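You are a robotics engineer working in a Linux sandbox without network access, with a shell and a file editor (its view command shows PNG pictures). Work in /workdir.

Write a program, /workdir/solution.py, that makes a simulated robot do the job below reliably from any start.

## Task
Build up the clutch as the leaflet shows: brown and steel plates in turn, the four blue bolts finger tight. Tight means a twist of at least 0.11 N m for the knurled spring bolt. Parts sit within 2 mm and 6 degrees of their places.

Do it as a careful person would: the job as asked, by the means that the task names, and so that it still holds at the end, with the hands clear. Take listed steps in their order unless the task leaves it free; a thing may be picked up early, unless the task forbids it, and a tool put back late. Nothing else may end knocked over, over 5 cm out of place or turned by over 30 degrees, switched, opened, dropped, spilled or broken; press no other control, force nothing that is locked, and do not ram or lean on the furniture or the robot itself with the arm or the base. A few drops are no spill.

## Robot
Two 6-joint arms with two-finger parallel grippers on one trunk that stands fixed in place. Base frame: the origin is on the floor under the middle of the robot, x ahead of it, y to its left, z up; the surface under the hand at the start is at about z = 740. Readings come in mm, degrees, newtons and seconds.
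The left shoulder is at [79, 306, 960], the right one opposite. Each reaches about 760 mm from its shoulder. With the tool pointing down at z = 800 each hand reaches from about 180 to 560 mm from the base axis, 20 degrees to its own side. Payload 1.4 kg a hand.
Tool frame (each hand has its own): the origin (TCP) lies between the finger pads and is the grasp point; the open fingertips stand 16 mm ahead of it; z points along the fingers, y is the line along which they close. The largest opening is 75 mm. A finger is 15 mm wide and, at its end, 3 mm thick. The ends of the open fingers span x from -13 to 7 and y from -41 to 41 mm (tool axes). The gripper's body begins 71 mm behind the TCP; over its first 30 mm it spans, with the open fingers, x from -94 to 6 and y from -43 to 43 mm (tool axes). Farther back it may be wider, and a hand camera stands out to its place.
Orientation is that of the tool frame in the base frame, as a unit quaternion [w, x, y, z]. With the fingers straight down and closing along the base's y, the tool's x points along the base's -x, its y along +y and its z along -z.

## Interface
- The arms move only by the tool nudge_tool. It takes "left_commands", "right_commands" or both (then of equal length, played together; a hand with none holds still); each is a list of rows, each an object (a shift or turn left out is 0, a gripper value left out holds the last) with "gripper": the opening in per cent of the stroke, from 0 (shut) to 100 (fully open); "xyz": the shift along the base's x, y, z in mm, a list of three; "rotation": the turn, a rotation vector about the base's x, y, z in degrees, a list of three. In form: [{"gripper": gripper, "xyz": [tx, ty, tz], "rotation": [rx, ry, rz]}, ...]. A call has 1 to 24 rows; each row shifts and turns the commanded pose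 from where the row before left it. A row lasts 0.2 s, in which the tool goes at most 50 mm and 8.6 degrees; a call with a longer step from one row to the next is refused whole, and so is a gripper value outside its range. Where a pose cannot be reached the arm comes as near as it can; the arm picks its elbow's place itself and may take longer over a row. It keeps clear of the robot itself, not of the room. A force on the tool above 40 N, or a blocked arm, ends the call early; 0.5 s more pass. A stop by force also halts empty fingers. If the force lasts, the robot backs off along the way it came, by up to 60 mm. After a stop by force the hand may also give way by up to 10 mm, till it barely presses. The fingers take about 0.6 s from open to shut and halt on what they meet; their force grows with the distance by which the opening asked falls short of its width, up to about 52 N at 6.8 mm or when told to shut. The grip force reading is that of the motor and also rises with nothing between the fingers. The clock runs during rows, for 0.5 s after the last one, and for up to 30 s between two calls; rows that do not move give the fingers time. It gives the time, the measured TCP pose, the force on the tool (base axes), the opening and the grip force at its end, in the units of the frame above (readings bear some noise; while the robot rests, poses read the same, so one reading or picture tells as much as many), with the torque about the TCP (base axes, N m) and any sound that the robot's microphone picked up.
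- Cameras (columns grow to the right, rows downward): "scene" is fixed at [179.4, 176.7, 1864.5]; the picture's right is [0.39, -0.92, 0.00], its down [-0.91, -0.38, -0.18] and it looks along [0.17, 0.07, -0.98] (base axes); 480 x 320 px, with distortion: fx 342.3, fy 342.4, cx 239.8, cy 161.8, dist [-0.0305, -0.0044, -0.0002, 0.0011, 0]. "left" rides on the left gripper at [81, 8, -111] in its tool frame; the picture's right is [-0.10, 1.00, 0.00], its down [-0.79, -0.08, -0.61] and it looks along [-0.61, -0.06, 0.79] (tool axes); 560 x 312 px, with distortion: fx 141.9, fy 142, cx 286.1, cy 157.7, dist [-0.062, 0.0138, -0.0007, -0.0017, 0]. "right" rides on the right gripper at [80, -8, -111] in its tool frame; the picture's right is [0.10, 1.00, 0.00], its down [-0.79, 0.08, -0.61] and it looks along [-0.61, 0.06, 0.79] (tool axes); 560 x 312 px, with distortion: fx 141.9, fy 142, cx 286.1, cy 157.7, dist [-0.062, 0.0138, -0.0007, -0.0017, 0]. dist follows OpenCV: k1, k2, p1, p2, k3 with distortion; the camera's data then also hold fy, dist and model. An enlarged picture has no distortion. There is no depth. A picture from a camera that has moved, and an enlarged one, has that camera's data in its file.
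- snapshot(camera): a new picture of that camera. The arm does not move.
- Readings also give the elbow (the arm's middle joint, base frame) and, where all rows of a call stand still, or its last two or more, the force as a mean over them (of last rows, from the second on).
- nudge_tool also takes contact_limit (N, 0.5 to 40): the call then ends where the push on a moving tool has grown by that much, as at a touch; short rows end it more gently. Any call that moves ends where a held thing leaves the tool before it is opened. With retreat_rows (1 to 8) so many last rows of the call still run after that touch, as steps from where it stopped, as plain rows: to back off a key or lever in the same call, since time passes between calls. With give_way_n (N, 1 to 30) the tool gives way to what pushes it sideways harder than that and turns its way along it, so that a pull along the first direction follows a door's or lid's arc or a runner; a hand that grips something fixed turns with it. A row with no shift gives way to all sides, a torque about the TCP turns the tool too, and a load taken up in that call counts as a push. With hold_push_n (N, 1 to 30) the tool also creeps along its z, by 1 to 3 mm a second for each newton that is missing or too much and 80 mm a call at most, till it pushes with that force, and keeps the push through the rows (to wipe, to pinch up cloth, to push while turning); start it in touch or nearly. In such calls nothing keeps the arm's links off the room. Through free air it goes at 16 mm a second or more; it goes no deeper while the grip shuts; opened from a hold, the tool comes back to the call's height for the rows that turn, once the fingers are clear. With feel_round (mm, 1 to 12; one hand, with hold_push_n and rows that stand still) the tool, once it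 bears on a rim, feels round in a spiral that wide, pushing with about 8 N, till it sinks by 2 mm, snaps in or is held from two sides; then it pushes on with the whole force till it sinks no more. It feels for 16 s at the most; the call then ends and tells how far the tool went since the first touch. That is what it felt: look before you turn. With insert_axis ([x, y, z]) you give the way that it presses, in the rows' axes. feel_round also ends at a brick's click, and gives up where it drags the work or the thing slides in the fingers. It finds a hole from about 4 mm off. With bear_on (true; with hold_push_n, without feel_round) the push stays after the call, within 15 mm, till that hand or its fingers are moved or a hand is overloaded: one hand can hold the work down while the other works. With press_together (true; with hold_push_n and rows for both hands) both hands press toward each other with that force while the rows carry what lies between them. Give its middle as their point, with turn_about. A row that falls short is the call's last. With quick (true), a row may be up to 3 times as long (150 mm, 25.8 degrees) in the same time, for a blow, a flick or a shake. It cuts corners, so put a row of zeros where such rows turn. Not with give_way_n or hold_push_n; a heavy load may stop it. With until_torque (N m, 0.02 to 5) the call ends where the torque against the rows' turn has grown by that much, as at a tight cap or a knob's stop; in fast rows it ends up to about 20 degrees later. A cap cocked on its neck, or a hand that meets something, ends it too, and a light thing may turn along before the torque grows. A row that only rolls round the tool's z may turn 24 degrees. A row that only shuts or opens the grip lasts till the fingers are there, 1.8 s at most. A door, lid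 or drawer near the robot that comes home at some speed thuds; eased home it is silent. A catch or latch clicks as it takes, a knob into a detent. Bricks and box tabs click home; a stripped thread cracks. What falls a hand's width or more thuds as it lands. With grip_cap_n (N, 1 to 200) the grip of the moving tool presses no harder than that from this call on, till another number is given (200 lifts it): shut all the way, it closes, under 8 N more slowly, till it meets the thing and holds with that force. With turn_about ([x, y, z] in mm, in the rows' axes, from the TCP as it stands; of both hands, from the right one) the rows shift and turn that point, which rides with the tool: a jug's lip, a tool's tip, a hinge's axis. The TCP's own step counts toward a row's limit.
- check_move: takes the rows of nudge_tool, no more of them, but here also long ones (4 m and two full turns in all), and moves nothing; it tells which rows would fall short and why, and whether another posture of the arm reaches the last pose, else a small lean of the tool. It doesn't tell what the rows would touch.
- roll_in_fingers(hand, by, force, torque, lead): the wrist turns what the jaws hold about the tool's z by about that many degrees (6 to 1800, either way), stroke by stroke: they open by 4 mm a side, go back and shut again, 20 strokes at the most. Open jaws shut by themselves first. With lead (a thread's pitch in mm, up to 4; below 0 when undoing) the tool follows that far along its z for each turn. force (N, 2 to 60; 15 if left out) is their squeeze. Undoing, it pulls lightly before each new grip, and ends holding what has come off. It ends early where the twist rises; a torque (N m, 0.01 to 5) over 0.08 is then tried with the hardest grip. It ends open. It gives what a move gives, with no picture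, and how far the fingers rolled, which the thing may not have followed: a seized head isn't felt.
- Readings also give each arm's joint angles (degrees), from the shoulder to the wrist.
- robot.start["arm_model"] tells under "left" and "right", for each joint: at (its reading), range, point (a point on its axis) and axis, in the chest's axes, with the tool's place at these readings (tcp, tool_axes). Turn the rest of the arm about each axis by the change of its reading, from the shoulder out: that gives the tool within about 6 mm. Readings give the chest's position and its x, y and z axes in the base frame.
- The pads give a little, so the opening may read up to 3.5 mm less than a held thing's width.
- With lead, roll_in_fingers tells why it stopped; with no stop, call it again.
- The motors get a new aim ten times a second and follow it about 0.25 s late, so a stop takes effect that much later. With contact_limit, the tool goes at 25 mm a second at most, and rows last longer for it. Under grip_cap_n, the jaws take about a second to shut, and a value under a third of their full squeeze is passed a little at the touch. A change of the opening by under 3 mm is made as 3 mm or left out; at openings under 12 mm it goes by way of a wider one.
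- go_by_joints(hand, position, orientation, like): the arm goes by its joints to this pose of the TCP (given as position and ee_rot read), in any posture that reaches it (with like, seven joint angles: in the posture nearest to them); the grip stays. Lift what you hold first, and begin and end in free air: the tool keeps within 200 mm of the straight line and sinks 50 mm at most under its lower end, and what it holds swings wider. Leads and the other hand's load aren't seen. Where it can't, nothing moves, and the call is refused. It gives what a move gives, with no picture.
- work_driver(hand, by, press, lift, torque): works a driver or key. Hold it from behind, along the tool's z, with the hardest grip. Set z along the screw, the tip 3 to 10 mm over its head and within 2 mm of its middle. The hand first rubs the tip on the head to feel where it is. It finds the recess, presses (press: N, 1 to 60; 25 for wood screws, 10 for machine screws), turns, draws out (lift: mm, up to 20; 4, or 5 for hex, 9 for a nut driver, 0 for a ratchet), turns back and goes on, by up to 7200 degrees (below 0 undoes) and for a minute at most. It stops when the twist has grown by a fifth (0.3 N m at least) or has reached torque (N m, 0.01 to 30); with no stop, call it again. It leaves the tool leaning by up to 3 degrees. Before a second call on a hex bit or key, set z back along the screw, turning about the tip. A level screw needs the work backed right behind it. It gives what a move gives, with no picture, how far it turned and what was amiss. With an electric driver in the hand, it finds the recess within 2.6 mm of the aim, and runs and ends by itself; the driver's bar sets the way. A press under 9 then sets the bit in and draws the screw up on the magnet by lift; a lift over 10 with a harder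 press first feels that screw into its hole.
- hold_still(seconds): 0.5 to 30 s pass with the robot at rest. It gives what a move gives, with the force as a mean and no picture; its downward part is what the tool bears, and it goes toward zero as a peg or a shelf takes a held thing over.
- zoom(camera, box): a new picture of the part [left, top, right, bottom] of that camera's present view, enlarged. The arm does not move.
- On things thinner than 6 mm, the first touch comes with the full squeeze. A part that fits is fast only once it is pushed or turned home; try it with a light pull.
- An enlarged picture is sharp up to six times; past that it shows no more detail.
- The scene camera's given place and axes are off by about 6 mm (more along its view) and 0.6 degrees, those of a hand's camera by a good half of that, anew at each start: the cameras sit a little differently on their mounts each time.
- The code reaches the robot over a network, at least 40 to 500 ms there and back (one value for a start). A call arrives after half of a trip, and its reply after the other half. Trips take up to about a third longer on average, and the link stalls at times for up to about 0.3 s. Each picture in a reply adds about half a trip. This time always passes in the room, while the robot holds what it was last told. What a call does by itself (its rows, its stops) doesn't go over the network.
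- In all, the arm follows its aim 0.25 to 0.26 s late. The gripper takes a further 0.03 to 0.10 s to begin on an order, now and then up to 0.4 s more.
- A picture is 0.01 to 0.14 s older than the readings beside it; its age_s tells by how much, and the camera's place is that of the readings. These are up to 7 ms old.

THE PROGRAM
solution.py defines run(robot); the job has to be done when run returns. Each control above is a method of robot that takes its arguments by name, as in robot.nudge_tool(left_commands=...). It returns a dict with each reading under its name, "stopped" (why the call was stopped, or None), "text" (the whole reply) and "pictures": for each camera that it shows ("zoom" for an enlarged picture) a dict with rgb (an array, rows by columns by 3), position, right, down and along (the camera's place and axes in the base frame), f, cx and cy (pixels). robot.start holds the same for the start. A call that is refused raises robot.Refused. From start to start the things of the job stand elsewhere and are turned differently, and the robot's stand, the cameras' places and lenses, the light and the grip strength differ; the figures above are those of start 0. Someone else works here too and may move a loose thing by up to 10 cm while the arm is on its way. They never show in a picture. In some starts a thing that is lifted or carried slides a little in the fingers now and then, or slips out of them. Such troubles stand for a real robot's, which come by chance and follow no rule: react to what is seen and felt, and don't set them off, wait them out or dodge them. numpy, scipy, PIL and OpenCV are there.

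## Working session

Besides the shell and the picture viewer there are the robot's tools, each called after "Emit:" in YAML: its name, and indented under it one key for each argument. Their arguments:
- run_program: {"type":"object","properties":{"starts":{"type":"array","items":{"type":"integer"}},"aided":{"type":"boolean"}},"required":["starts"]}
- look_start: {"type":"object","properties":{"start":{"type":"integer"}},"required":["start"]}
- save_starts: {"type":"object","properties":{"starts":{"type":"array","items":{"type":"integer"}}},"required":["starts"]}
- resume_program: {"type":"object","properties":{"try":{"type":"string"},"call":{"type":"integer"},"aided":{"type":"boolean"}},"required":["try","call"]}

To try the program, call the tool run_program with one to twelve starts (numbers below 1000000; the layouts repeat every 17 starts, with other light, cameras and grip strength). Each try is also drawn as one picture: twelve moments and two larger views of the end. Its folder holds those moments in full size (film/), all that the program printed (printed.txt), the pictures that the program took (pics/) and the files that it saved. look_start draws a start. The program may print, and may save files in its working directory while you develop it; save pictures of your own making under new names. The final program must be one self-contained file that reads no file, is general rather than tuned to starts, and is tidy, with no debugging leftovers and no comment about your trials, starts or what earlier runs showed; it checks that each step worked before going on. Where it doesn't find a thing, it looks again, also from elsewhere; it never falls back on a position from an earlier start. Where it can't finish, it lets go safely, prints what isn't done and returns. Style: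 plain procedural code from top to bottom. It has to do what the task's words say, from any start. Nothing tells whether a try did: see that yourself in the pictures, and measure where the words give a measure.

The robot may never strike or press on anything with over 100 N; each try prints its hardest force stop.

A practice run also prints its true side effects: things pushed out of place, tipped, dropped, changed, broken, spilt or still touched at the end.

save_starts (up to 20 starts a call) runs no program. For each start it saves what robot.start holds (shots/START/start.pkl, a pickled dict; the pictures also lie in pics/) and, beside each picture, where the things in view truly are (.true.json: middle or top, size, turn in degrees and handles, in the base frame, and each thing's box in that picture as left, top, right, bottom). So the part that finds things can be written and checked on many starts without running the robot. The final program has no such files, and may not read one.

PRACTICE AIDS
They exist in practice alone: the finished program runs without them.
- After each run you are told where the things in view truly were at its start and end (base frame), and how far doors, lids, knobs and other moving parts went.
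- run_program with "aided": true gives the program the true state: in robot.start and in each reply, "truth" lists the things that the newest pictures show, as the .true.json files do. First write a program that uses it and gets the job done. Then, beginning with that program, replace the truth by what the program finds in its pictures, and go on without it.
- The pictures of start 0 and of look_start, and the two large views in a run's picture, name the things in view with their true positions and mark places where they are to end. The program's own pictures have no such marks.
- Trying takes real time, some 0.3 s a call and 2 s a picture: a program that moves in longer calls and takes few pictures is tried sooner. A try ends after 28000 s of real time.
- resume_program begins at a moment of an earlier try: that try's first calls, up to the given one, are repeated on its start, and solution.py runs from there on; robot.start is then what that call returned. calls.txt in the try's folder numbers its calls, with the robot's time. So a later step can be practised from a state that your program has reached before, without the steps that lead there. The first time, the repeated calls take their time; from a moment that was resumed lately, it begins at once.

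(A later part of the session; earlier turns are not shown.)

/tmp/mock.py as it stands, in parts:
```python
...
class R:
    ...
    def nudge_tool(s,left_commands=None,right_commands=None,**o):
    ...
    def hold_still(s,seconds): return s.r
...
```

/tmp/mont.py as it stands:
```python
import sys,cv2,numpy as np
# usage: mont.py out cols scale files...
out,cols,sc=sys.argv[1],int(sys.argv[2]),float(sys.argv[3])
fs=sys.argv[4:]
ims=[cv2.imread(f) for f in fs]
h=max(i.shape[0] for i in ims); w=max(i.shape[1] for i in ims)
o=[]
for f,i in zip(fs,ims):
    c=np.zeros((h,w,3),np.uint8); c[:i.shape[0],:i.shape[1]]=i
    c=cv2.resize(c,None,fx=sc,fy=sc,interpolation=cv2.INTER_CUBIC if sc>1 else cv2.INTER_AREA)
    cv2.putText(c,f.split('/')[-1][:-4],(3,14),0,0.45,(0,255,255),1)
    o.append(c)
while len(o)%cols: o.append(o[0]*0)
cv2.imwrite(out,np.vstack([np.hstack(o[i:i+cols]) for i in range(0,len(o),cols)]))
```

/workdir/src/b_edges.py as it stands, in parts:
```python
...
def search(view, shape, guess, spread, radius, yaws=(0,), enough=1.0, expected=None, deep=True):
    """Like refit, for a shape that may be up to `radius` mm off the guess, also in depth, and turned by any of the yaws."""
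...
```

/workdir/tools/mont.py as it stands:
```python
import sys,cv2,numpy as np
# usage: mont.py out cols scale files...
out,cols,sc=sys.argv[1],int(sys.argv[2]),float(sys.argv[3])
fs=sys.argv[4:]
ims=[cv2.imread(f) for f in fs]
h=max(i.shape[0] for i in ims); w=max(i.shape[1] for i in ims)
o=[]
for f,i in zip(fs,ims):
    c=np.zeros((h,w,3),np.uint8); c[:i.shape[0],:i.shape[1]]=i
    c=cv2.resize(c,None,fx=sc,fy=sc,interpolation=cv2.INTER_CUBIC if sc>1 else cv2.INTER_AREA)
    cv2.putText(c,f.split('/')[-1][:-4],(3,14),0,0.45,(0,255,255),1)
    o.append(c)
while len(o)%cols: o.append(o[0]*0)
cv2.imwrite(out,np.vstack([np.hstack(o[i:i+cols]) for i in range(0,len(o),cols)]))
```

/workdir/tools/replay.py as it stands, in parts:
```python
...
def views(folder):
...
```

```bash
cd /workdir && cat src/d_shapes.py
```

```text
# ---------------------------------------------------------------- the parts' shapes (mm)
# A part's frame has z along its axis and its origin at its lowest point; a bolt's is under its head.

TABLE = 740.0
POSTS = [polar(27.0, a)[:2] for a in (45, 135, 225, 315)]
POST_TOP, HUB_TOP, RIM_TOP, NUT_TOP = 66.0, 50.1, 54.0, 36.0

RIM_HALF = np.vstack([line([65.6, 1, RIM_TOP], [64.11, 14.1, RIM_TOP], LIGHT), line([63.85, 15.09, RIM_TOP], [61.9, 14.65, RIM_TOP], LIGHT, 0.65),
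                      line([61.87, 13.6, RIM_TOP], [63.24, 1, RIM_TOP], LIGHT)])
BASKET_RIM = repeated(np.vstack([RIM_HALF, RIM_HALF * [1, -1, 1, -1, 1, -1, 1, 1, 1]]), 8, 22.5)
BASKET_HUB = np.vstack([arc(40.0, HUB_TOP, -LIGHT), repeated(arc(43.65, HUB_TOP, LIGHT, start=11, end=19), 12)])
BASKET_SOLIDS = [((0, 0), 63, 65.5, 10, RIM_TOP), ((0, 0), 40, 43.5, 20, HUB_TOP), ((0, 0), 0, 11.5, 20, NUT_TOP)]
BASKET_SOLIDS += [(centre, 0, 5, 20, POST_TOP - 0.6) for centre in POSTS]
BROWN_PLATE = np.vstack([
    repeated(np.vstack([arc(59.3, 3, BROWN, start=2, end=13, step=4), arc(47.56, 3, -BROWN, start=2, end=13, step=4),
                        line([48, 0.86, 3], [57, 0.86, 3], BROWN, 4.5), line([57, -0.86, 3], [48, -0.86, 3], BROWN, 4.5)]), 24),
    repeated(np.vstack([line([65, -5, 3], [65, 5, 3], PALE), line([60, -6, 3], [64.3, -6, 3], PALE, 0.8),
                        line([64.3, 6, 3], [60, 6, 3], PALE, 0.8)]), 8)])
STEEL_PLATE = np.vstack([
    arc(59, 2, LIGHT, step=2),
    repeated(np.vstack([arc(45.87, 2, -LIGHT, start=6, end=24), line([43.27, 2.4, 2], [43.27, -2.4, 2], LIGHT),
                        line([43.4, -3.13, 2], [45.2, -3.13, 2], LIGHT, 0.6), line([45.2, 3.13, 2], [43.4, 3.13, 2], LIGHT, 0.6)]), 12)])


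def moved(edges, T):
    return np.c_[apply(T, edges[:, :3]), edges[:, 3:6] @ T[:3, :3].T, edges[:, 6:]]


def placed(shape, T, eye):
    """Edge samples of a shape that stands at T."""
    return moved(shape(apply(inv(T), eye)), T)


def post_top(eye, centre):
    return np.vstack([far_arc(3.02, 65.52, -LIGHT, eye, centre, step=0.8), near_arc(3.17, POST_TOP, -LIGHT, eye, centre, 40, 0.8),
                      far_arc(4.8, POST_TOP, LIGHT, eye, centre, 40, 0.8), near_arc(5.03, 65.6, LIGHT, eye, centre, 90)])


def basket_shape(eye, solids=BASKET_SOLIDS, tops=()):
    """What shows of the basket with these solids in it, and of the parts on top, each a shape and its pose."""
    edges = np.vstack([BASKET_RIM, BASKET_HUB] + [post_top(eye, centre) for centre in POSTS] + [placed(shape, T, eye) for shape, T in tops])
    return edges[~behind_solids(edges[:, :3], eye, solids)]


def brown_shape(eye):
    return BROWN_PLATE


def rough_brown_shape(eye):
    return np.vstack([arc(59.6, 3, BROWN, step=3), arc(47.3, 3, -BROWN, step=3)])


def steel_shape(eye):
    return STEEL_PLATE


def red_shape(eye):
    edges = np.vstack([far_arc(58, 20, RED, eye, half=95, step=2), near_arc(58, 20, LIGHT, eye, half=70, step=2),
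                       repeated(arc(9.38, 20, -LIGHT, (27, 0)), 4, 45)])
    edges = edges[~behind_tube(edges[:, :3], eye, 13, 20, 35)]
    return np.vstack([edges, arc(6.66, 33.8, -LIGHT, step=1), near_arc(11.9, 33.8, LIGHT, eye),
                      far_arc(11.9, 33.8, ANY, eye), flanks(11.9, 21, 33, ANY, eye)])


def rod_shape(eye):
    return np.vstack([arc(3.12, 36, LIGHT, step=0.5), flanks(4.0, 1.5, 34, ANY, eye, step=0.7), near_arc(4.0, 0.9, ANY, eye, step=0.4)])


def standing_rod_shape(eye):
    return np.vstack([arc(3.12, 36, LIGHT, step=0.5), flanks(4.0, 16, 34, NOT_GREEN, eye, step=0.7), near_arc(7.71, 13.6, LIGHT, eye),
                      flanks(7.84, 1, 11, -LIGHT, eye), near_arc(7.84, 0.25, -LIGHT, eye, half=80)])


def pusher_shape(eye, against=ANY):
    flange = np.vstack([far_arc(12.77, 8.91, against, eye), near_arc(12.77, 6.34, against, eye, half=85), near_arc(12.57, 8.91, LIGHT, eye, half=60)])
    foot = np.vstack([near_arc(8.39, 0.17, against, eye, half=85, step=0.7), flanks(8.39, 0.8, 5, against, eye, step=0.7)])
    return np.vstack([flange[~behind_tube(flange[:, :3], eye, 6.8, 9, 21.5)], foot[~behind_tube(foot[:, :3], eye, 13.6, 6.4, 9.2)],
                      near_arc(4.31, 20.97, LIGHT, eye, half=110, step=0.7), near_arc(5.72, 19.4, LIGHT, eye, step=0.7),
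                      flanks(5.72, 10, 18.5, -LIGHT, eye, step=0.7), near_arc(5.72, 8.94, -LIGHT, eye, half=80, step=0.7)])


def standing_pusher_shape(eye):
    return pusher_shape(eye, NOT_GREEN)


def ring_shape(eye, top, on_tray):
    """A small flat ring.  From low down only its face stands out, without the chamfers."""
    if eye[2] < 0.55 * np.hypot(*eye[:2]):
        face = [arc(12.62, top, WARM, step=1), near_arc(6.7, top, -WARM, eye, half=90)]
        return np.vstack(face + [flanks(13, 0.3, top - 0.3, NOT_GREEN, eye, step=0.12)] * on_tray)
    if on_tray:
        return np.vstack([far_arc(12.97, top - 0.2, NOT_GREEN, eye), near_arc(12.97, 0.3, NOT_GREEN, eye, half=85),
                          near_arc(6.35, top - 0.2, -NOT_GREEN, eye, half=85)])
    return np.vstack([far_arc(12.77, top + 0.1, WARM, eye), near_arc(12.77, top - 0.2, WARM, eye, half=85), near_arc(6.45, top, -WARM, eye, half=85)])


def bearing_shape(eye):
    return ring_shape(eye, 2.0, False)


def lying_bearing_shape(eye):
    """From low down its bright chamfer makes the face look too wide, so the wall and the foot count most."""
    if eye[2] >= 0.55 * np.hypot(*eye[:2]):
        return bearing_shape(eye)
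    return np.vstack([near_arc(12.7, 1.9, WARM, eye, half=60, step=1.5), far_arc(12.9, 2.0, WARM, eye, half=88),
                      near_arc(12.9, 0.1, BRASS, eye, half=88), near_arc(6.6, 2.0, -WARM, eye, half=60, step=1.5),
                      flanks(13, 0.3, 1.8, BRASS, eye, step=0.06)])


def washer_shape(eye):
    return ring_shape(eye, 1.5, False)


def lying_washer_shape(eye):
    return ring_shape(eye, 1.5, True)


def spring_shape(eye, lying=False):
    """Both edges of the lit side of the wire, where no nearer coil covers them."""
    turns = np.arange(0.5, 252) / 36
    angle = 2 * np.pi * turns
    wire = np.c_[7.21 * np.cos(angle), 7.21 * np.sin(angle), np.interp(turns, [0, 1, 6, 7], [1.73, 4.27, 27.32, 29.6])]
    tangent = np.c_[-np.sin(angle), np.cos(angle), np.full(len(angle), 0.09)]
    distance = np.linalg.norm(wire - eye, axis=1)
    sight = (wire - eye) / distance[:, None]
    across = np.cross(sight, tangent)
    size = np.linalg.norm(across, axis=1)
    nearer_coil = (np.abs(angle[:, None] - angle) > 1.2) & (distance < distance[:, None])
    edges = []
    for side in (1, -1):
        outward = side * across / size[:, None]
        beside = wire + outward - eye
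        beside /= np.linalg.norm(beside, axis=1)[:, None]
        gap = np.sqrt(np.maximum(0, 1 - (beside @ sight.T) ** 2)) * distance
        clear = ~((gap < 1.4) & nearer_coil).any(1) & (size > 0.5)
        edge = wire + (0.8 if lying else 0.63 + 0.46 * outward[:, 2:] - 0.25 * outward[:, 2:] ** 2) * outward
        edges.append(np.c_[edge, side * tangent, np.tile(PALE if lying else LIGHT, (len(wire), 1))][clear])
    return np.vstack(edges)


def bolt_shape(eye):
    return np.vstack([near_arc(8.89, 10.8, LIGHT, eye, half=80), far_arc(9.19, 10.8, BLUE, eye, half=60),
                      near_arc(9.83, -0.1, BLUE, eye, half=80), flanks(9.83, 1.5, 9.5, BLUE, eye, step=0.7)])


def turned_shape(eye, solids, colours):
    """The outline of a part made of coaxial cylinders, seen from any side.  Edges in front of the part itself take any contrast."""
    edges = []
    for (_, _, radius, low, high), colour in zip(solids, colours):
        near = np.degrees(np.arccos(radius / max(radius, np.hypot(*eye[:2]))))
        edges.append(flanks(radius, low + 0.8, high - 0.8, colour, eye))
        for z, outward in ((low, -1), (high, 1)):
            side = np.sign(eye[2] - z)
            rim, half = (far_arc, 180 - near) if side == outward else (near_arc, near)
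            edges.append(rim(radius - 0.3, z - 0.2 * outward, side * colour, eye, half=half, step=radius / 12))
    edges = np.vstack(edges)
    cores = [(centre, 0, radius - 1.3, low + 0.4, high - 0.4) for centre, _, radius, low, high in solids]
    edges[behind_solids(edges[:, :3], 2 * edges[:, :3] - eye, cores), 6:] = ANY
    return edges[~behind_solids(edges[:, :3], eye, cores)]


def tray_outline(half_length, half_width, low, high, colour, eye):
    """A tray with rounded corners: its foot on the sides that face the eye, its rim on the others."""
    sides = []
    for k, (a, b) in enumerate([(half_length, half_width), (half_width, half_length)] * 2):
        side = np.vstack([line([a, 12.8 - b, 0], [a, b - 12.8, 0], colour, 2.0), arc(12.8, 0, colour, (a - 12.8, b - 12.8), 0, 90, 2.0)])
        sides.append(moved(side, flat(0, 0, 0, 90 * k)))
    edges = np.vstack(sides)
    edges[:, 2] = np.where(((eye - edges[:, :3])[:, :2] * np.c_[edges[:, 4], -edges[:, 3]]).sum(1) > 0, low, high)
    return edges


def green_tray_shape(eye):
    return tray_outline(69.8, 109.6, 2.07, 11.13, GREEN, eye)


def near_tray_shape(eye):
    """Faint colour weights keep the shading inside the tray from counting as its outline."""
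    return tray_outline(69.8, 109.6, 2.07, 11.13, 0.35 * GREEN, eye)


FINGER_END = 16.0
FINGER_DEPTHS = [-71.0, -28.0, -12.0, 0.0, 16.0]
FINGER_THICKNESS = [26.0, 13.8, 7.3, 5.4, 2.4]
FINGER_BACK = [-70.0, -38.0, -26.0, -16.0, -5.5]
FINGER_FRONT = 6.5


def finger_shape(opening):
    """Outline of the open fingers as their own camera sees it, in the tool frame."""
    y = opening / 2
    one = np.vstack([line((6.3, y + 0.8, 16), (6.3, y + 1.6, 16), LIGHT, 0.12), line((6.92, y + 2.56, 14.5), (6.46, y + 5.4, 0), LIGHT, 0.9),
                     line((6.85, y + 7.34, -12), (7.06, y + 13.84, -28), LIGHT, 1.0), line((-27.3, y, -14), (-18.5, y, 0), LIGHT, 1.4)])
    return np.vstack([one, one * [1, -1, 1, -1, 1, -1, 1, 1, 1]])


def in_fingers(points, opening, margin=0.0):
    """Which points of the tool frame lie inside a finger."""
    x, beyond, z = points[..., 0], np.abs(points[..., 1]) - opening / 2, points[..., 2]
    return ((z < FINGER_END + margin) & (beyond > -margin) & (beyond < np.interp(z, FINGER_DEPTHS, FINGER_THICKNESS) + margin)
            & (x < FINGER_FRONT + margin) & (x > np.interp(z, FINGER_DEPTHS, FINGER_BACK) - margin))


# ---------------------------------------------------------------- the parts and how they are held
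# shape, bare, rough: its edges where it is laid out, anywhere else, and for a first search; rest: its height over the table
# as it is laid out; sure: how much of its outline has to show; width: between the fingers; gap: more opening on the way in;
# offset: of the grip from the axis; tip and touch: heights of the fingertips and of the pads' contact; headings: (first,
# step) of the hand against the part; period: of its turn in the basket; loose: how far it may shift as it is gripped;
# mouth: its height in the basket where it first meets its guide; need: how far below that it is surely guided; extra: how
# much farther it is lowered; slant: the tilt that its guide forgives; stands: the parts on whose places it can be set down;
# tilts: how it may lie after a fall.

def kind_of(name, shape, solids, rest, **more):
    solids = [((0, 0), *solid) for solid in solids]
    return {"name": name, "shape": shape, "rough": shape, "solids": solids, "rest": rest, "sure": 0.7, "period": 0, "yaws": (0,),
            "radius": max(solid[2] for solid in solids), "low": min(solid[3] for solid in solids), "top": max(solid[4] for solid in solids),
            "fallen": False, **more}


def part_of(name, shape, solids, rest, width, tip, touch, mouth, need, **more):
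    return {"bare": shape, "width": width, "tip": tip, "touch": touch, "mouth": mouth, "need": need, "gap": 14.0, "offset": 0.0,
            "headings": (0, 5), "loose": 1.0, "pitch": 3.0, "extra": 0.0, "tolerance": 0.9, "stands": [], "tilts": (0, 90),
            "press": 0.0, "squeeze": 200, "slant": 0.0, **kind_of(name, shape, solids, rest, **more)}


PLATE = {"tolerance": 1.3, "stands": ["steel plate", "brown plate"], "tilts": (0, 13, 25, 35, 44)}
RING = {"gap": 11.0, "loose": 0.7, "slant": 8.0, "stands": ["needle bearing"], "tilts": (0, 28, 45)}
KINDS = {kind["name"]: kind for kind in [
    kind_of("basket", basket_shape, [(0, 80, 0, 13), (0, 66, 13, 66)], 0.0, period=90, yaws=range(0, 90, 6)),
    kind_of("green tray", green_tray_shape, [(0, 126, 0, 12)], 0.0, period=180, yaws=range(-18, 19, 6), sure=0.6),
    part_of("brown plate", brown_shape, [(47.5, 60, 0, 3)], 11.0, 17.5, -1.5, 1.5, 54.0, -1.0, radius=65, offset=56.25,
            headings=(0, 45), period=45, yaws=range(0, 45, 5), rough=rough_brown_shape, **PLATE),
    part_of("steel plate", steel_shape, [(45, 59, 0, 2)], 11.0, 13.1, -1.8, 1.0, 52.0, -3.0, offset=52.4,
            headings=(15, 30), period=30, yaws=range(0, 30, 5), **PLATE),
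    part_of("push rod", standing_rod_shape, [(0, 4, 0, 36)], 4.0, 8.0, 20.0, 28.0, NUT_TOP, 4.0, loose=0.3, extra=3.0, bare=rod_shape),
    part_of("pusher", standing_pusher_shape, [(0, 8.4, 0, 6.3), (0, 12.8, 6.3, 8.9), (0, 5.7, 8.9, 21)], 4.0, 11.5, 11.5, 16.0, 42.0, 2.5,
            gap=24.0, loose=0.6, extra=2.0, bare=pusher_shape, sure=0.75, stands=["pusher"], tilts=(0, 55, 123, 180)),
    part_of("needle bearing", lying_bearing_shape, [(6.4, 12.8, 0, 2.2)], 11.0, 25.6, -2.8, 1.0, 57.5, 3.0,
            extra=3.0, sure=0.86, brass=True, bare=bearing_shape, rough=bearing_shape, **RING),
    part_of("washer", lying_washer_shape, [(6.4, 12.8, 0, 1.5)], 11.0, 25.6, -2.8, 0.7, 57.5, 3.0,
            extra=2.0, sure=0.88, brass=False, bare=washer_shape, rough=washer_shape, **RING),
    part_of("pressure plate", red_shape, [(0, 58, 12, 20), (0, 38, 0, 12), (0, 12, 20, 33.8)], 4.0, 23.8, 23.0, 28.5, POST_TOP, 25.0,
            gap=16.0, period=90, yaws=range(0, 90, 10), extra=3.0, stands=PLATE["stands"], tilts=(0, 14, 27)),
    part_of("spring", spring_shape, [(0, 8.3, 0, 30.5)], 2.0, 16.5, 18.0, 25.0, POST_TOP, 13.0, yaws=range(0, 360, 60), loose=0.6,
            sure=0.66, stands=["pusher"]),
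    part_of("bolt", bolt_shape, [(0, 3, -13, 0), (0, 9.9, 0, 10.8)], 18.4, 19.7, 1.5, 6.0, 79.0, 3.2, loose=0.5, pitch=1.0,
            tilts=(0, 90, 180)),
]}
SMALL_PARTS = ["push rod", "pusher", "needle bearing", "washer", "spring", "bolt"]
REVERSIBLE = ["push rod", "spring"]
SOCKET_TOPS = {"push rod": 18.0, "needle bearing": 11.0, "washer": 11.0, "bolt": 18.4}

# The leaflet's steps: the part, its spot in the basket and its height there.  Springs and bolts go in crosswise.
MIDDLE = np.zeros(2)
CROSSWISE = [POSTS[k] for k in (0, 2, 1, 3)]
BOLT_TIGHT = 66.0
STEPS = [(("brown plate", "steel plate")[k % 2], MIDDLE, 29.8 + 4.6 * (k // 2) + 2.7 * (k % 2)) for k in range(7)]
STEPS += [("push rod", MIDDLE, 6.0), ("pusher", MIDDLE, 37.0), ("needle bearing", MIDDLE, 45.7), ("washer", MIDDLE, 47.9)]
STEPS += [("pressure plate", MIDDLE, 35.0)] + [("spring", post, 37.0) for post in CROSSWISE] + [("bolt", post, BOLT_TIGHT) for post in CROSSWISE]
```

```bash
cd /workdir && grep -n -B14 -A6 "STOP" runs/035_start354/log.txt | grep -v sway | cut -c1-200 | head -60; echo ------; grep -n -B32 -A6 "STOP" runs/035_start345/log.txt | grep -v sway | cut -c1-200 | head -70
```

```text
372-[ 568 c404]    part 0.98 [-0.54, 0.59, -0.18, 0.05, -0.0, 0.07]
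373-[ 568 c404]    steer 0.0 aside [1.17, 0.59, 0.04] above 0.79 turn 0.36 pressed 0.0
374-[ 570 c405] grip 22.9 59.5 [-1.18, -0.02, -0.8, 0.02, -0.28, -0.23]
375-[ 572 c406] bring right pressure plate 0 3.16 [17.82, 13.95, 137.25, 6.58, 88.29, -2.91]
376-[ 577 c408]    green tray 0.87 ([4.3, 4.96, 2.79, -0.04, 0.34, 0.21], np.float64(1.0))
377-[ 577 c409]    held 0.85 [-0.26, 0.01, 0.54, 0.06, -0.07, 0.12] 22.9
378-[ 580 c411]    green tray 0.84 
379-[ 580 c412]    held 0.92 [0.07, -0.07, 0.6, -0.05, 0.05, -0.16] 22.9
380-[ 580 c412]    steer 3.5 aside [2.73, -0.01, 0.11] above 13.58 turn 0.57 pressed 0.0
381-[ 583 c414]    green tray 0.84 
382-[ 583 c415]    held 0.94 [0.02, -0.04, 0.56, -0.02, 0.06, -0.18] 22.9
383-[ 583 c415]    steer 3.5 aside [2.27, -0.31, 0.09] above 5.29 turn 0.41 pressed 2.22
384-[ 584 c417]    green tray 0.84 
385-[ 584 c417]    lower 0.0 aside [2.3, -0.23, 0.09] above 0.8 turn 0.31 [-2.5, -0.9, 9.4]
386:[ 587 c419] STOP stopped in row 2 (right hand): the force on the tool passed its limit at 40 N (the readings are from after the stop); the commanded pose is now the measured one [0.7, -0.9, -0.4] 
387-[ 587 c419] TROUBLE pressure plate RuntimeError the right arm stopped: stopped in row 2 (right hand): the force on the tool passed its limit at 40 N (the readings are from after the stop); the com
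388-[ 598 c424]    basket 0.87 ([-0.02, 0.24, -7.39, -0.3, 0.52, 0.25], np.float64(1.0))
389-[ 598 c424]    landmark basket 6.29 0.25
390-[ 598 c425]    green tray 0.95 ([0.38, -2.6, -4.48, -0.58, 0.41, -0.11], np.float64(1.0))
391-[ 598 c425]    landmark green tray 5.19 -0.11
392-[ 598 c434]   fallen scene pressure plate 463 [(0.9, [353.0, -202.0, 23.0], 0), (0.39, [351.0, -212.0, 32.0], 9), (0.39, [351.0, -210.0, 30.0], 9), (0.23, [311.0, -176.0, 21.0], 1)]
------
320-[ 463 c350]    steer 3.5 aside [3.9, -2.67, 0.1] above 14.96 turn 0.85 pressed 0.0
321-[ 466 c352]    green tray 0.94 
322-[ 466 c353]    held 0.93 [0.13, -0.18, 0.08, -0.18, -0.16, -0.12] 23.0
323-[ 466 c353]    steer 3.5 aside [2.09, 3.66, 0.16] above 0.83 turn 0.66 pressed 1.67
324-[ 468 c355]    green tray 0.94 
325-[ 468 c356]    held 0.93 [0.11, -0.03, 0.12, -0.13, -0.16, -0.11] 23.0
326-[ 468 c356]    steer 3.5 aside [0.45, 0.39, 0.03] above 1.24 turn 0.45 pressed 0.0
327-[ 470 c358]    green tray 0.94 
328-[ 470 c358]    lower 0.0 aside [-5.56, -6.12, -0.46] above 8.46 turn 1.13 [-1.7, -1.6, 1.8]
329-[ 472 c360]    green tray 0.94 
330-[ 472 c361]    held 0.93 [0.04, -0.09, 0.11, -0.13, -0.15, -0.13] 23.0
331-[ 472 c361]    steer 3.5 aside [-9.56, -11.85, -1.02] above 17.02 turn 1.78 pressed 0.0
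333-[ 476 c365]    green tray 0.93 
334-[ 476 c366]    held 0.93 [0.18, -0.05, -0.01, -0.11, -0.17, -0.13] 23.0
335-[ 476 c366]    steer 3.5 aside [-3.39, -5.68, -0.52] above 21.7 turn 1.22 pressed 2.05
338-[ 481 c372]    green tray 0.93 
339-[ 481 c373]    held 0.91 [0.06, 0.47, 0.25, 1.03, -0.22, -0.09] 23.0
340-[ 481 c373]    steer 3.5 aside [-1.03, -2.97, -0.2] above 16.07 turn 0.16 pressed 6.05
341-[ 481 c373] TROUBLE pressure plate RuntimeError the hand comes down on something
342-[ 492 c377]    basket 0.97 ([2.12, 2.14, -3.84, 0.37, -0.42, 0.07], np.float64(1.0))
343-[ 492 c377]    landmark basket 1.29 0.07
344-[ 492 c378]    green tray 1.0 ([0.04, -1.65, 6.92, -1.8, -0.47, -0.06], np.float64(1.0))
345-[ 492 c378]    landmark green tray 0.63 -0.06
346-[ 492 c378] bring right pressure plate 0 4.44 [53.59, 36.33, 105.76, 22.37, 90.59, 7.67]
347-[ 500 c381]    green tray 0.91 ([4.27, -0.41, -1.08, 0.77, -0.18, -0.04], np.float64(1.0))
348-[ 500 c382]    held 0.91 [0.11, 0.42, 0.16, 0.97, -0.29, -0.15] 23.0
349-[ 503 c384]    green tray 0.91 
350-[ 503 c385]    held 0.93 [-0.05, 0.4, 0.4, 0.86, -0.02, -0.3] 23.0
351-[ 503 c385]    steer 3.5 aside [-5.81, -5.98, -0.77] above 25.78 turn 1.13 pressed 0.0
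352:[ 506 c386] STOP stopped in row 8 (right hand): the force on the tool passed its limit at 40 N (the readings are from after the stop); the commanded pose is now the measured one [0.7, 0.9, 0.4] [-
353-[ 506 c386] TROUBLE pressure plate RuntimeError the right arm stopped: stopped in row 8 (right hand): the force on the tool passed its limit at 40 N (the readings are from after the stop); the com
354-[ 516 c390]    basket 0.96 ([2.03, 2.14, -3.73, 0.41, -0.37, 0.09], np.float64(1.0))
355-[ 516 c390]    landmark basket 1.28 0.09
356-[ 516 c391]    green tray 1.0 ([0.02, -1.62, 6.82, -1.84, -0.3, -0.11], np.float64(1.0))
357-[ 516 c391]    landmark green tray 0.62 -0.11
358-[ 516 c391] bring right pressure plate 0 9.03 [38.42, 56.67, 69.49, 37.7, 86.01, -6.51]
```

```bash
cd /workdir && for d in runs/035_start* runs/034_start*; do python3 - $d <<'E'
import sys,re
L=open(sys.argv[1]+'/log.txt').read().split('\n')
cur=None
for i,l in enumerate(L):
    m=re.search(r'plan (\w+) ([a-z ]+) (\[[^\]]*\]|None)',l)
    if m: cur=(m[1],m[2],m[3])
    if 'lower' in l and cur and cur[2]!='None' and eval(cur[2])[2]<760:
        m=re.search(r'lower (-?[\d.]+) aside (\[[^\]]*\]) above (-?[\d.]+) turn [\d.]+ (\[[^\]]*\])',l)
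        print(sys.argv[1][-7:],cur[0],cur[1],cur[2],'aimed',m[1],'above',m[3],'F',m[4])
E
done
```

```text
tart342 right steel plate [422.0, -169.0, 751.0] aimed 0.0 above 0.74 F [-1.2, -0.5, 1.1]
tart342 right steel plate [422.0, -169.0, 751.0] aimed 0.0 above 0.65 F [-0.4, -0.8, 5.5]
tart342 right pressure plate [402.0, -169.0, 751.0] aimed 0.0 above 1.11 F [-0.1, 0.3, 1.0]
tart344 right steel plate [458.0, -115.0, 751.0] aimed 0.0 above -0.11 F [-3.4, -1.8, 1.8]
tart344 right steel plate [458.0, -115.0, 751.0] aimed 0.0 above -0.06 F [-1.1, -1.0, 2.8]
tart344 right pressure plate [438.0, -115.0, 751.0] aimed 0.0 above 1.18 F [-1.4, -0.7, 3.9]
tart345 right pressure plate [309.0, -6.0, 751.0] aimed 0.0 above 8.46 F [-1.7, -1.6, 1.8]
tart345 right pressure plate [309.0, -6.0, 751.0] aimed 0.0 above 0.29 F [-0.8, -1.0, 0.3]
tart347 right pressure plate [340.0, -100.0, 751.0] aimed 0.0 above 2.52 F [-1.4, 0.7, 7.6]
tart349 right pressure plate [402.0, -47.0, 751.0] aimed 0.0 above 0.29 F [-0.8, 0.1, 3.4]
tart350 right pressure plate [291.0, -99.0, 751.0] aimed 0.0 above 1.06 F [-0.7, 0.1, 3.1]
tart352 right pressure plate [302.0, -114.0, 751.0] aimed 0.0 above 0.5 F [-1.0, -0.6, 5.8]
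tart353 right steel plate [368.0, -210.0, 751.0] aimed 0.0 above 0.47 F [0.4, 0.1, 1.5]
tart353 right steel plate [368.0, -210.0, 751.0] aimed 0.0 above 0.34 F [-2.1, -0.5, 4.4]
tart353 right pressure plate [348.0, -210.0, 751.0] aimed 0.0 above 0.93 F [-0.3, 0.9, 4.0]
tart354 right steel plate [369.0, -203.0, 751.0] aimed 0.0 above 0.53 F [-1.0, -0.7, 3.4]
tart354 right steel plate [369.0, -203.0, 751.0] aimed 0.0 above 0.13 F [0.2, 0.7, 1.9]
tart354 right pressure plate [349.0, -203.0, 751.0] aimed 0.0 above 0.8 F [-2.5, -0.9, 9.4]
tart355 right steel plate [413.0, -89.0, 751.0] aimed 0.0 above 0.38 F [-2.7, -0.5, 3.1]
tart355 right steel plate [413.0, -89.0, 751.0] aimed 0.0 above 0.15 F [-3.3, -1.4, 1.2]
tart355 right pressure plate [393.0, -89.0, 751.0] aimed 0.0 above 0.9 F [0.5, -0.3, 2.8]
tart356 right steel plate [474.0, -202.0, 751.0] aimed 0.0 above 0.66 F [0.5, 0.3, 1.9]
tart356 right steel plate [474.0, -202.0, 751.0] aimed 0.0 above -0.26 F [-6.5, -1.3, 2.3]
tart356 right pressure plate [454.0, -202.0, 751.0] aimed 0.0 above 0.21 F [-4.0, -0.5, 4.3]
tart356 right spring [429.0, 46.0, 744.0] aimed 0.0 above 1.17 F [-2.0, -2.0, 2.1]
tart104 right steel plate [426.0, -150.0, 751.0] aimed 0.0 above 0.29 F [0.3, 0.7, 2.9]
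tart104 right steel plate [426.0, -150.0, 751.0] aimed 0.0 above -0.25 F [-3.3, -1.1, 3.5]
tart104 right pressure plate [406.0, -150.0, 751.0] aimed 0.0 above 1.02 F [-0.6, 0.1, 1.4]
tart105 right pressure plate [300.0, -103.0, 751.0] aimed 0.0 above 1.11 F [-0.4, 0.2, 1.2]
tart106 right steel plate [457.0, -113.0, 751.0] aimed 0.0 above 0.97 F [-0.5, -0.8, 2.0]
tart106 right steel plate [457.0, -113.0, 751.0] aimed 0.0 above 0.4 F [-3.5, -1.6, 5.0]
tart107 right pressure plate [315.0, -7.0, 751.0] aimed 0.0 above 0.52 F [-0.3, 0.0, 3.4]
tart109 right pressure plate [371.0, -117.0, 751.0] aimed 0.0 above 0.45 F [-2.6, -1.6, 2.7]
tart111 right pressure plate [395.0, -57.0, 751.0] aimed 0.0 above 1.03 F [-1.6, 0.7, 2.8]
tart112 right pressure plate [269.0, -102.0, 751.0] aimed 0.0 above 1.62 F [-0.4, -0.9, 1.4]
tart116 right steel plate [383.0, -205.0, 751.0] aimed 0.0 above 0.34 F [-1.1, 0.2, 3.9]
tart116 right steel plate [383.0, -205.0, 751.0] aimed 0.0 above 0.76 F [-0.6, 0.4, 1.9]
tart116 right pressure plate [363.0, -205.0, 751.0] aimed 0.0 above 0.6 F [-3.0, -0.4, 8.9]
tart117 right steel plate [422.0, -100.0, 751.0] aimed 0.0 above -0.67 F [-2.8, -1.2, 4.1]
tart117 right steel plate [422.0, -100.0, 751.0] aimed 0.0 above 0.32 F [0.2, 1.1, 0.8]
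tart117 right pressure plate [402.0, -100.0, 751.0] aimed 0.0 above 0.66 F [-1.5, -0.2, 2.8]
tart118 right steel plate [480.0, -200.0, 751.0] aimed 0.0 above 0.38 F [-0.3, 0.9, 3.1]
tart118 right steel plate [480.0, -200.0, 751.0] aimed 0.0 above 0.38 F [-3.5, 0.0, 1.5]
tart118 right pressure plate [460.0, -200.0, 751.0] aimed 0.0 above 0.83 F [-1.5, -1.0, 4.0]
tart118 right spring [431.0, 46.0, 744.0] aimed 0.0 above 0.45 F [-1.5, -0.5, 1.4]
```

```bash
cd /workdir && sed -n 345,388p runs/035_start345/calls.txt | tr '\n' ';'; grep -h "TEXT" runs/035_start*/log.txt | cut -c14-200 | sort | uniq -c | sort -rn | head -8
cp solution.py old/solution_B_dev.py
cat > solution.py <<'E'
import numpy as np
def run(robot):
    def show(tag, r):
        print(tag, r['right_position'], r['right_joint angles'], r['right_wrist_force'], r['stopped'])
    print(robot.start.get('text', '')[:600])
    r = robot.hold_still(seconds=0.5); show('rest', r); print(r['left_position'], r['right_elbow'], r['right_ee_rot'])
    try:
        print(robot.check_move(right_commands=[{'xyz': [0, 0, -1.24]}, {'xyz': [0, 0, -4]}])['text'][:500])
    except Exception as e: print('check', e)
    r = robot.nudge_tool(right_commands=[{'xyz': [-0.03, 0.02, -1.24]}, {'xyz': [0, 0, 0]}]); show('down', r); print(r['text'][:700])
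    for k in range(3):
        r = robot.hold_still(seconds=0.5); show('rest', r)
    for k in range(3):
        r = robot.nudge_tool(right_commands=[{'xyz': [0, 0, 4]}] * 3 + [{'xyz': [0, 0, -4]}] * 3 + [{'xyz': [0, 0, 0]}]); show('updown', r); print(r['text'][:300])
    r = robot.nudge_tool(right_commands=[{'xyz': [0, 0, 20]}] * 3 + [{'xyz': [0, 0, 0]}]); show('up60', r); print(r['text'][:300])
    for d in ([0, 40, 0], [-40, 0, 0], [0, -40, 0]):
        print(d, robot.check_move(right_commands=[{'xyz': [0, 0, -55]}, {'xyz': d}])['text'][:400])
    robot.snapshot(camera='scene')
E
```

```text
345 459.4 s hold_still;346 459.5 s zoom;347 460.7 s hold_still;348 463.4 s nudge_tool;349 463.4 s zoom;350 463.6 s zoom;351 466.0 s nudge_tool;352 466.0 s zoom;353 466.3 s zoom;354 468.6 s nudge_tool;355 468.6 s zoom;356 468.9 s zoom;357 470.0 s nudge_tool;358 470.0 s zoom;359 472.8 s nudge_tool;360 472.8 s zoom;361 473.2 s zoom;362 475.6 s nudge_tool;363 475.6 s zoom;364 476.8 s hold_still;365 476.8 s zoom;366 477.1 s zoom;367 479.2 s nudge_tool;368 479.3 s zoom;369 480.4 s hold_still;370 480.5 s zoom;371 481.7 s hold_still;372 481.8 s zoom;373 482.0 s zoom;374 485.1 s nudge_tool;375 490.5 s nudge_tool;376 492.6 s nudge_tool;377 492.7 s zoom;378 492.9 s zoom;379 498.5 s nudge_tool;380 500.4 s nudge_tool;381 500.5 s zoom;382 501.1 s zoom;383 503.6 s nudge_tool;384 503.6 s zoom;385 503.9 s zoom;386 506.3 s nudge_tool;387 509.3 s nudge_tool;388 514.6 s nudge_tool;
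```

Emit:
resume_program:
  try: "035_start345"
  call: 356
  aided: true

```text
start 345: the program ran to its end; ended at 482 s after 14 calls; force stops 0; side effects: cl cover is still touched; picture: runs/036_start345/film.png
truly, at the start (base frame, mm): clutch basket on its stand middle [491.0, 241.0, 773.0], turned -81.0 degrees; brown friction plate middle [458.0, 602.0, 752.0], turned -67.0 degrees; steel drive plate middle [477.0, -3.0, 752.0], turned -90.0 degrees; brown friction plate middle [458.0, 448.0, 752.0], turned -67.0 degrees; steel drive plate middle [323.0, -3.0, 752.0], turned -90.0 degrees; brown friction plate middle [304.0, 602.0, 752.0], turned -67.0 degrees; steel drive plate middle [323.0, -157.0, 752.0], turned -90.0 degrees; brown friction plate middle [304.0, 448.0, 752.0], turned -67.0 degrees; clutch push rod middle [267.0, 296.0, 762.0], turned -96.0 degrees; clutch pusher middle [261.0, 244.0, 754.0], turned -96.0 degrees; needle thrust bearing middle [256.0, 192.0, 752.0], turned -96.0 degrees; thrust washer middle [251.0, 141.0, 752.0], turned -96.0 degrees; red pressure plate middle [516.0, -150.0, 761.0], turned 105.0 degrees; clutch spring middle [354.0, 287.0, 759.0], turned -96.0 degrees; clutch spring middle [349.0, 235.0, 759.0], turned -96.0 degrees; clutch spring middle [344.0, 184.0, 759.0], turned -96.0 degrees
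truly, at the end (base frame, mm): clutch basket on its stand middle [491.0, 241.0, 773.0], turned -81.0 degrees; brown friction plate middle [491.0, 241.0, 781.0], turned -81.0 degrees; steel drive plate middle [491.0, 241.0, 783.0], turned -81.0 degrees; brown friction plate middle [490.0, 241.0, 776.0], turned -81.0 degrees; steel drive plate middle [491.0, 242.0, 774.0], turned -81.0 degrees; brown friction plate middle [490.0, 241.0, 785.0], turned -126.0 degrees; steel drive plate middle [491.0, 241.0, 778.0], turned -81.0 degrees; brown friction plate middle [491.0, 241.0, 771.0], turned -81.0 degrees; clutch push rod middle [491.0, 241.0, 764.0], turned -150.0 degrees; clutch pusher middle [490.0, 241.0, 787.0], turned -52.0 degrees; needle thrust bearing middle [490.0, 242.0, 787.0], turned -27.0 degrees; thrust washer middle [490.0, 241.0, 789.0], turned -25.0 degrees; red pressure plate middle [303.0, -2.0, 821.0], turned 135.0 degrees; clutch spring middle [354.0, 287.0, 759.0], turned -96.0 degrees; clutch spring middle [349.0, 235.0, 759.0], turned -96.0 degrees; clutch spring middle [344.0, 184.0, 759.0], turned -96.0 degrees
, 0.01, 0.0]
left_opening: 28.3
left_finger_force: 0.0
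left_joint angles: [-79.9, 13.8, 0.0, 99.7, 66.3, 89.9, 0.4]
left_elbow: [75.0, 381.9, 1216.0]
right_position: [296.1, 1.5, 792.8]
right_ee_rot: [0.109, -0.39, 0.913, 0.056]
right_wrist_force: [-0.8, -1.8, 3.7]
right_moment: [0.04, 0.02, -0.09]
right_opening: 23.0
right_finger_force: 54.5
right_joint angles: [51.5, 32.4, 0.0, 106.8, 26.7, 90.3, 5.2]
right_elbow: [161.1, -173.9, 1183.0]
right joints allow a turn about the tool's z of: [110.0, -120.0]
chest position: [0.1, 0.1, 960.1]
chest axes: [[1.
rest [296.1, 1.6, 792.7] [51.5, 32.4, 0.0, 106.8, 26.7, 90.3, 5.2] [-1.3, -2.1, 3.6] None
rest [296.1, 1.6, 792.7] [51.5, 32.4, 0.0, 106.8, 26.7, 90.3, 5.2] [-0.4, -1.2, 3.1] None
rest [296.4, 1.4, 792.8] [51.4, 32.4, 0.0, 106.8, 26.7, 90.3, 5.1] [-1.3, -2.9, 2.7] None
updown [296.3, 1.0, 793.0] [51.4, 32.4, 0.0, 106.7, 27.0, 90.2, 5.1] [-2.2, -2.2, 3.0] None
t: 476.1
left_position: [111.2, 583.9, 933.5]
left_ee_rot: [0.002, -0.644, 0.765, 0.0]
left_wrist_force: [-0.2, -1.3, 0.2]
left_moment: [0.01, 0.05, 0.0]
left_opening: 28.3
left_finger_force: 0.0
left_joint angles: [-79.9, 13.8, 0.0, 99.7, 66.3, 89.9, 0.4]
left_elbow: [75.0, 381.9, 1216.0]
right_pos
updown [296.1, 1.7, 793.0] [51.5, 32.6, 0.0, 106.5, 27.1, 90.2, 5.1] [-0.8, -2.1, 3.0] None
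t: 478.0
left_position: [111.2, 583.9, 933.5]
left_ee_rot: [0.002, -0.644, 0.765, 0.0]
left_wrist_force: [0.1, -0.5, 0.2]
left_moment: [-0.01, -0.01, 0.04]
left_opening: 28.3
left_finger_force: 0.1
left_joint angles: [-79.9, 13.8, 0.0, 99.7, 66.3, 89.9, 0.3]
left_elbow: [75.0, 381.9, 1216.0]
right_p
updown [296.5, 1.8, 792.7] [51.4, 32.6, 0.0, 106.5, 26.9, 90.2, 5.1] [-0.6, -0.1, 3.3] None
t: 480.0
left_position: [111.2, 583.9, 933.5]
left_ee_rot: [0.002, -0.644, 0.765, 0.0]
left_wrist_force: [-0.2, 0.3, 0.7]
left_moment: [-0.01, 0.05, 0.02]
left_opening: 28.3
left_finger_force: 0.0
left_joint angles: [-79.9, 13.8, 0.0, 99.7, 66.3, 89.9, 0.3]
left_elbow: [75.0, 381.9, 1216.0]
right_po
up60 [296.6, 3.2, 847.6] [51.5, 26.6, 0.0, 101.6, 37.5, 90.2, 5.0] [0.4, 0.6, -4.0] None
t: 481.4
left_position: [111.2, 583.9, 933.5]
left_ee_rot: [0.002, -0.644, 0.765, 0.0]
left_wrist_force: [0.6, -0.7, 0.7]
left_moment: [0.0, 0.05, 0.02]
left_opening: 28.3
left_finger_force: 0.0
left_joint angles: [-79.9, 13.8, 0.0, 99.7, 66.3, 89.9, 0.3]
left_elbow: [75.0, 381.9, 1216.0]
right_posi
[0, 40, 0] every row is in reach
[-40, 0, 0] every row is in reach
[0, -40, 0] every row is in reach
```

```bash
cd /workdir && python3 - <<'E'
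import pickle,numpy as np
from scipy.spatial.transform import Rotation as R
f=open('runs/035_start345/views.pkl','rb'); V=[]
while True:
    try: V.append(pickle.load(f))
    except EOFError: break
for v in V:
    if 325<=v['call']<=405 and v['hand']=='right':
        T=v['shift']@v['places']['green tray'][0]
        print(v['call'],v['pose'][:3,3].round(1),'tray',T[:3,3].round(1),R.from_matrix(T[:3,:3]).as_euler('xyz',degrees=True).round(1),'stand',(v['shift']@[309,-6,751,1])[:3].round(1))
E
ls runs/035_start345/v03[45]*.jpg
```

```text
326 [ 514.6 -147.4  784.6] tray [310.7 211.3 740. ] [ 0.  0. -6.] stand [309.  -6. 751.]
328 [ 513.7 -148.5  784.6] tray [310.7 211.3 740. ] [ 0.  0. -6.] stand [309.  -6. 751.]
332 [308.4  -9.4 876.4] tray [310.7 211.3 740. ] [ 0.  0. -6.] stand [309.  -6. 751.]
334 [308.4  -9.5 876.3] tray [310.7 211.3 740. ] [ 0.  0. -6.] stand [309.  -6. 751.]
336 [308.3  -9.5 876.3] tray [310.7 211.3 740. ] [ 0.  0. -6.] stand [309.  -6. 751.]
338 [308.1  -9.3 876.3] tray [310.7 211.3 740. ] [ 0.  0. -6.] stand [309.  -6. 751.]
340 [308.1  -9.3 876.2] tray [317.7 227.8 748.2] [ 2.4 -0.3 -9.8] stand [301.8  10.8 750.1]
342 [308.1  -9.3 876.2] tray [317.7 227.8 748.2] [ 2.4 -0.3 -9.8] stand [301.8  10.8 750.1]
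344 [308.2  -9.2 876.2] tray [317.7 227.8 748.2] [ 2.4 -0.3 -9.8] stand [301.8  10.8 750.1]
346 [308.2  -9.2 876.2] tray [317.7 227.8 748.2] [ 2.4 -0.3 -9.8] stand [301.8  10.8 750.1]
349 [300.4   7.6 802.6] tray [317.7 227.8 748.2] [ 2.4 -0.3 -9.8] stand [301.8  10.8 750.1]
350 [300.5   7.6 802.5] tray [314.9 228.3 748. ] [ 3.  -0.1 -9.9] stand [298.5  11.4 747.6]
352 [294.9   5.9 792.5] tray [314.9 228.3 748. ] [ 3.  -0.1 -9.9] stand [298.5  11.4 747.6]
353 [295.    5.9 792.5] tray [314.5 222.8 749.9] [ 2.4 -0.1 -9.8] stand [298.7   5.8 751.7]
355 [297.2   1.9 793.8] tray [314.5 222.8 749.9] [ 2.4 -0.1 -9.8] stand [298.7   5.8 751.7]
356 [297.2   2.  793.8] tray [315.  222.4 750.9] [ 2.4 -0.1 -9.7] stand [299.4   5.4 752.7]
358 [296.8   1.9 793. ] tray [315.  222.4 750.9] [ 2.4 -0.1 -9.7] stand [299.4   5.4 752.7]
360 [296.8   1.7 794.9] tray [314.8 231.3 746.6] [  3.3  -0.2 -10. ] stand [298.3  14.4 745.2]
361 [296.8   1.7 794.9] tray [314.9 239.2 743.7] [  4.1  -0.3 -10.1] stand [297.8  22.4 739.2]
363 [294.8  15.6 792.8] tray [314.9 239.2 743.7] [  4.1  -0.3 -10.1] stand [297.8  22.4 739.2]
365 [294.7  15.5 792.8] tray [314.9 239.2 743.7] [  4.1  -0.3 -10.1] stand [297.8  22.4 739.2]
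366 [294.8  15.7 792.7] tray [314.3 246.2 739.7] [  5.   -0.2 -10.4] stand [296.3  29.5 731.8]
368 [292.8  17.1 788.9] tray [314.3 246.2 739.7] [  5.   -0.2 -10.4] stand [296.3  29.5 731.8]
370 [292.8  17.1 788.8] tray [314.3 246.2 739.7] [  5.   -0.2 -10.4] stand [296.3  29.5 731.8]
372 [292.8  17.  788.9] tray [314.3 246.2 739.7] [  5.   -0.2 -10.4] stand [296.3  29.5 731.8]
373 [292.8  17.  788.8] tray [310.9 243.6 739.5] [  4.5   0.1 -10. ] stand [294.2  26.8 733.4]
381 [291.2  20.8 854.3] tray [310.9 243.6 739.5] [  4.5   0.1 -10. ] stand [294.2  26.8 733.4]
382 [291.2  20.8 854.2] tray [315.  242.5 738.4] [  5.3  -0.1 -10.1] stand [298.1  25.8 729.4]
384 [293.5  17.5 789.3] tray [315.  242.5 738.4] [  5.3  -0.1 -10.1] stand [298.1  25.8 729.4]
385 [293.5  17.5 789.3] tray [314.3 250.  734.3] [  5.4  -0.1 -10.5] stand [295.7  33.4 725. ]
394 [446.9  14.4 846.1] tray [314.3 250.  734.3] [  5.4  -0.1 -10.5] stand [295.7  33.4 725. ]
395 [446.9  14.4 845.9] tray [323.8 254.2 737.1] [  2.9  -1.9 -10.7] stand [304.5  37.5 737.8]
397 [454.8  21.6 794.4] tray [323.8 254.2 737.1] [  2.9  -1.9 -10.7] stand [304.5  37.5 737.8]
398 [454.8  21.6 794.4] tray [321.  247.3 741.7] [  2.4  -1.8 -10.4] stand [302.7  30.6 744.3]
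400 [452.3  14.3 800.2] tray [321.  247.3 741.7] [  2.4  -1.8 -10.4] stand [302.7  30.6 744.3]
401 [452.3  14.3 800. ] tray [315.9 229.5 749. ] [  1.8  -0.6 -10. ] stand [299.3  12.6 753.6]
403 [450.   -2.7 804.5] tray [315.9 229.5 749. ] [  1.8  -0.6 -10. ] stand [299.3  12.6 753.6]
405 [450.   -2.8 804.4] tray [315.9 229.5 749. ] [  1.8  -0.6 -10. ] stand [299.3  12.6 753.6]
runs/035_start345/v0347.jpg
runs/035_start345/v0349.jpg
runs/035_start345/v0350.jpg
runs/035_start345/v0352.jpg
runs/035_start345/v0353.jpg
runs/035_start345/v0355.jpg
runs/035_start345/v0356.jpg
runs/035_start345/v0358.jpg
```

```bash
cd /workdir && cp old/solution_B_dev.py solution.py && cat > /tmp/s1.py <<'E'
import pickle,numpy as np,re,glob
np.set_printoptions(suppress=True,linewidth=200)
for d in sorted(glob.glob('/workdir/runs/03[45]_start*')):
    f=open(d+'/views.pkl','rb'); V=[]
    while True:
        try: V.append(pickle.load(f))
        except EOFError: break
    L=open(d+'/log.txt').read().split('\n'); cur=None
    for i,l in enumerate(L):
        m=re.search(r'plan (\w+) ([a-z ]+) (\[[^\]]*\]|None)',l)
        if m: cur=(m[1],m[2],eval(m[3]))
        if ' bring ' in l and cur[2] and cur[2][2]<760:
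            calls=[];lm=None
            for k in L[i+1:]:
                m=re.search(r'c(\d+)\]\s+(green tray|basket) ([\d.]+)',k)
                if m: calls.append(int(m[1])); lm=m[2]
                if 'plan' in k or 'TROUBLE' in k or 'find' in k: break
            out=[]
            for c in calls:
                nxt=[v for v in V if v['call']>c and v['hand']==cur[0]]
                if nxt: out.append((nxt[0]['shift']@np.r_[cur[2],1])[:3])
            v=[v for v in V if v['call']==calls[0]][0]
            out=np.array(out[:-1]) if len(out)>1 else np.array(out)
            print(d[-3:],cur[1][:8],lm,'dist %d/%d'%tuple(np.linalg.norm(v['places'][n][0][:2,3]-cur[2][:2]) for n in ('green tray','basket')),(out-out[-1]).round(0).astype(int).tolist())
E
python3 /tmp/s1.py; python3 tools/mont.py /tmp/m.png 2 0.9 runs/035_start345/v0355.jpg runs/035_start345/v0358.jpg runs/035_start345/v0360.jpg runs/035_start345/v0365.jpg
```

```text
104 steel pl green tray dist 218/286 [[5, 1, 0], [1, 0, 0], [0, 0, 0]]
104 steel pl green tray dist 218/286 [[5, 1, 1], [0, 0, -1], [1, 0, 0], [0, 0, 0]]
104 pressure green tray dist 217/299 [[5, 1, 2], [0, 0, 0]]
105 pressure green tray dist 223/306 [[3, 0, 8], [0, 0, 0]]
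106 steel pl green tray dist 225/314 [[-1, 1, 2], [0, 0, 0], [0, 0, 0]]
106 steel pl green tray dist 225/314 [[2, 2, -1], [0, 0, 0], [0, 0, 0]]
106 pressure green tray dist 225/328 [[0, 0, 0]]
106 pressure green tray dist 225/328 [[0, 0, 0]]
106 pressure green tray dist 225/328 [[0, 0, 0]]
106 pressure green tray dist 225/328 [[0, 0, 0]]
106 pressure green tray dist 225/328 [[0, 0, 0]]
106 pressure green tray dist 225/328 [[0, 0, 0]]
106 pressure green tray dist 225/328 [[0, 0, 0]]
106 pressure green tray dist 225/328 [[0, 0, 0]]
106 pressure green tray dist 225/328 [[0, 0, 0]]
106 pressure green tray dist 225/328 [[0, 0, 0]]
106 pressure green tray dist 225/328 [[0, 0, 0]]
106 pressure green tray dist 225/328 [[0, 0, 0], [0, 0, 0], [0, 0, 0], [0, 0, 0], [0, 0, 0], [0, 0, 0], [0, 0, 0], [0, 0, 0], [0, 0, 0], [0, 0, 0], [0, 0, 0], [0, 0, 0]]
106 pressure green tray dist 225/328 [[0, 0, 0], [0, 0, 0], [0, 0, 0], [0, 0, 0], [0, 0, 0], [0, 0, 0], [0, 0, 0], [0, 0, 0]]
106 pressure green tray dist 225/328 [[0, 0, 0], [0, 0, 0], [0, 0, 0], [0, 0, 0]]
106 pressure green tray dist 225/328 [[0, 0, 0]]
107 pressure green tray dist 216/307 [[5, -9, 17], [3, -16, 17], [3, -17, 18], [3, -15, 14], [1, -4, 4], [0, -2, 3], [0, 0, 0]]
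109 pressure green tray dist 188/303 [[1, -4, -2], [0, 0, -1], [0, 0, 0]]
111 pressure green tray dist 224/271 [[7, 0, -3], [0, -1, 0], [0, 0, 0]]
112 pressure green tray dist 213/300 [[0, 5, 1], [0, 0, 0]]
116 steel pl green tray dist 226/287 [[2, 1, 1], [0, -1, 0], [0, 0, 0]]
116 steel pl green tray dist 226/287 [[3, 1, 1], [0, 0, 0], [0, 0, 0]]
116 pressure green tray dist 224/301 [[2, 2, 0], [0, 0, 0]]
117 steel pl green tray dist 223/312 [[1, -7, 3], [-1, -2, 1], [0, 0, 0]]
117 steel pl green tray dist 223/312 [[-2, -4, 1], [-1, -1, 0], [0, 0, 0]]
117 pressure green tray dist 222/323 [[0, -4, 2], [0, 0, 0]]
118 steel pl green tray dist 219/282 [[8, 2, -2], [1, 0, -1], [1, 1, 0], [0, 0, 0]]
118 steel pl green tray dist 219/282 [[9, 0, 2], [1, 0, -1], [1, 0, 0], [0, 0, 0]]
118 pressure green tray dist 220/294 [[7, 1, 1], [1, 0, 0], [1, 0, 0], [0, 0, 0]]
118 spring green tray dist 49/215 [[8, 3, 0], [0, 0, -1], [0, 0, 0]]Traceback (most recent call last):
  File "/tmp/s1.py", line 24, in <module>
    print(d[-3:],cur[1][:8],lm,'dist %d/%d'%tuple(np.linalg.norm(v['places'][n][0][:2,3]-cur[2][:2]) for n in ('green tray','basket')),(out-out[-1]).round(0).astype(int).tolist())
                                            ~~~~~^^^^^^^^^^^^^^^^^^^^^^^^^^^^^^^^^^^^^^^^^^^^^^^^^^^^^^^^^^^^^^^^^^^^^^^^^^^^^^^^^^^^^
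  File "/tmp/s1.py", line 24, in <genexpr>
    print(d[-3:],cur[1][:8],lm,'dist %d/%d'%tuple(np.linalg.norm(v['places'][n][0][:2,3]-cur[2][:2]) for n in ('green tray','basket')),(out-out[-1]).round(0).astype(int).tolist())
                                                                 ~~~~~~~~~~~~~~^^^
IndexError: list index out of range
```

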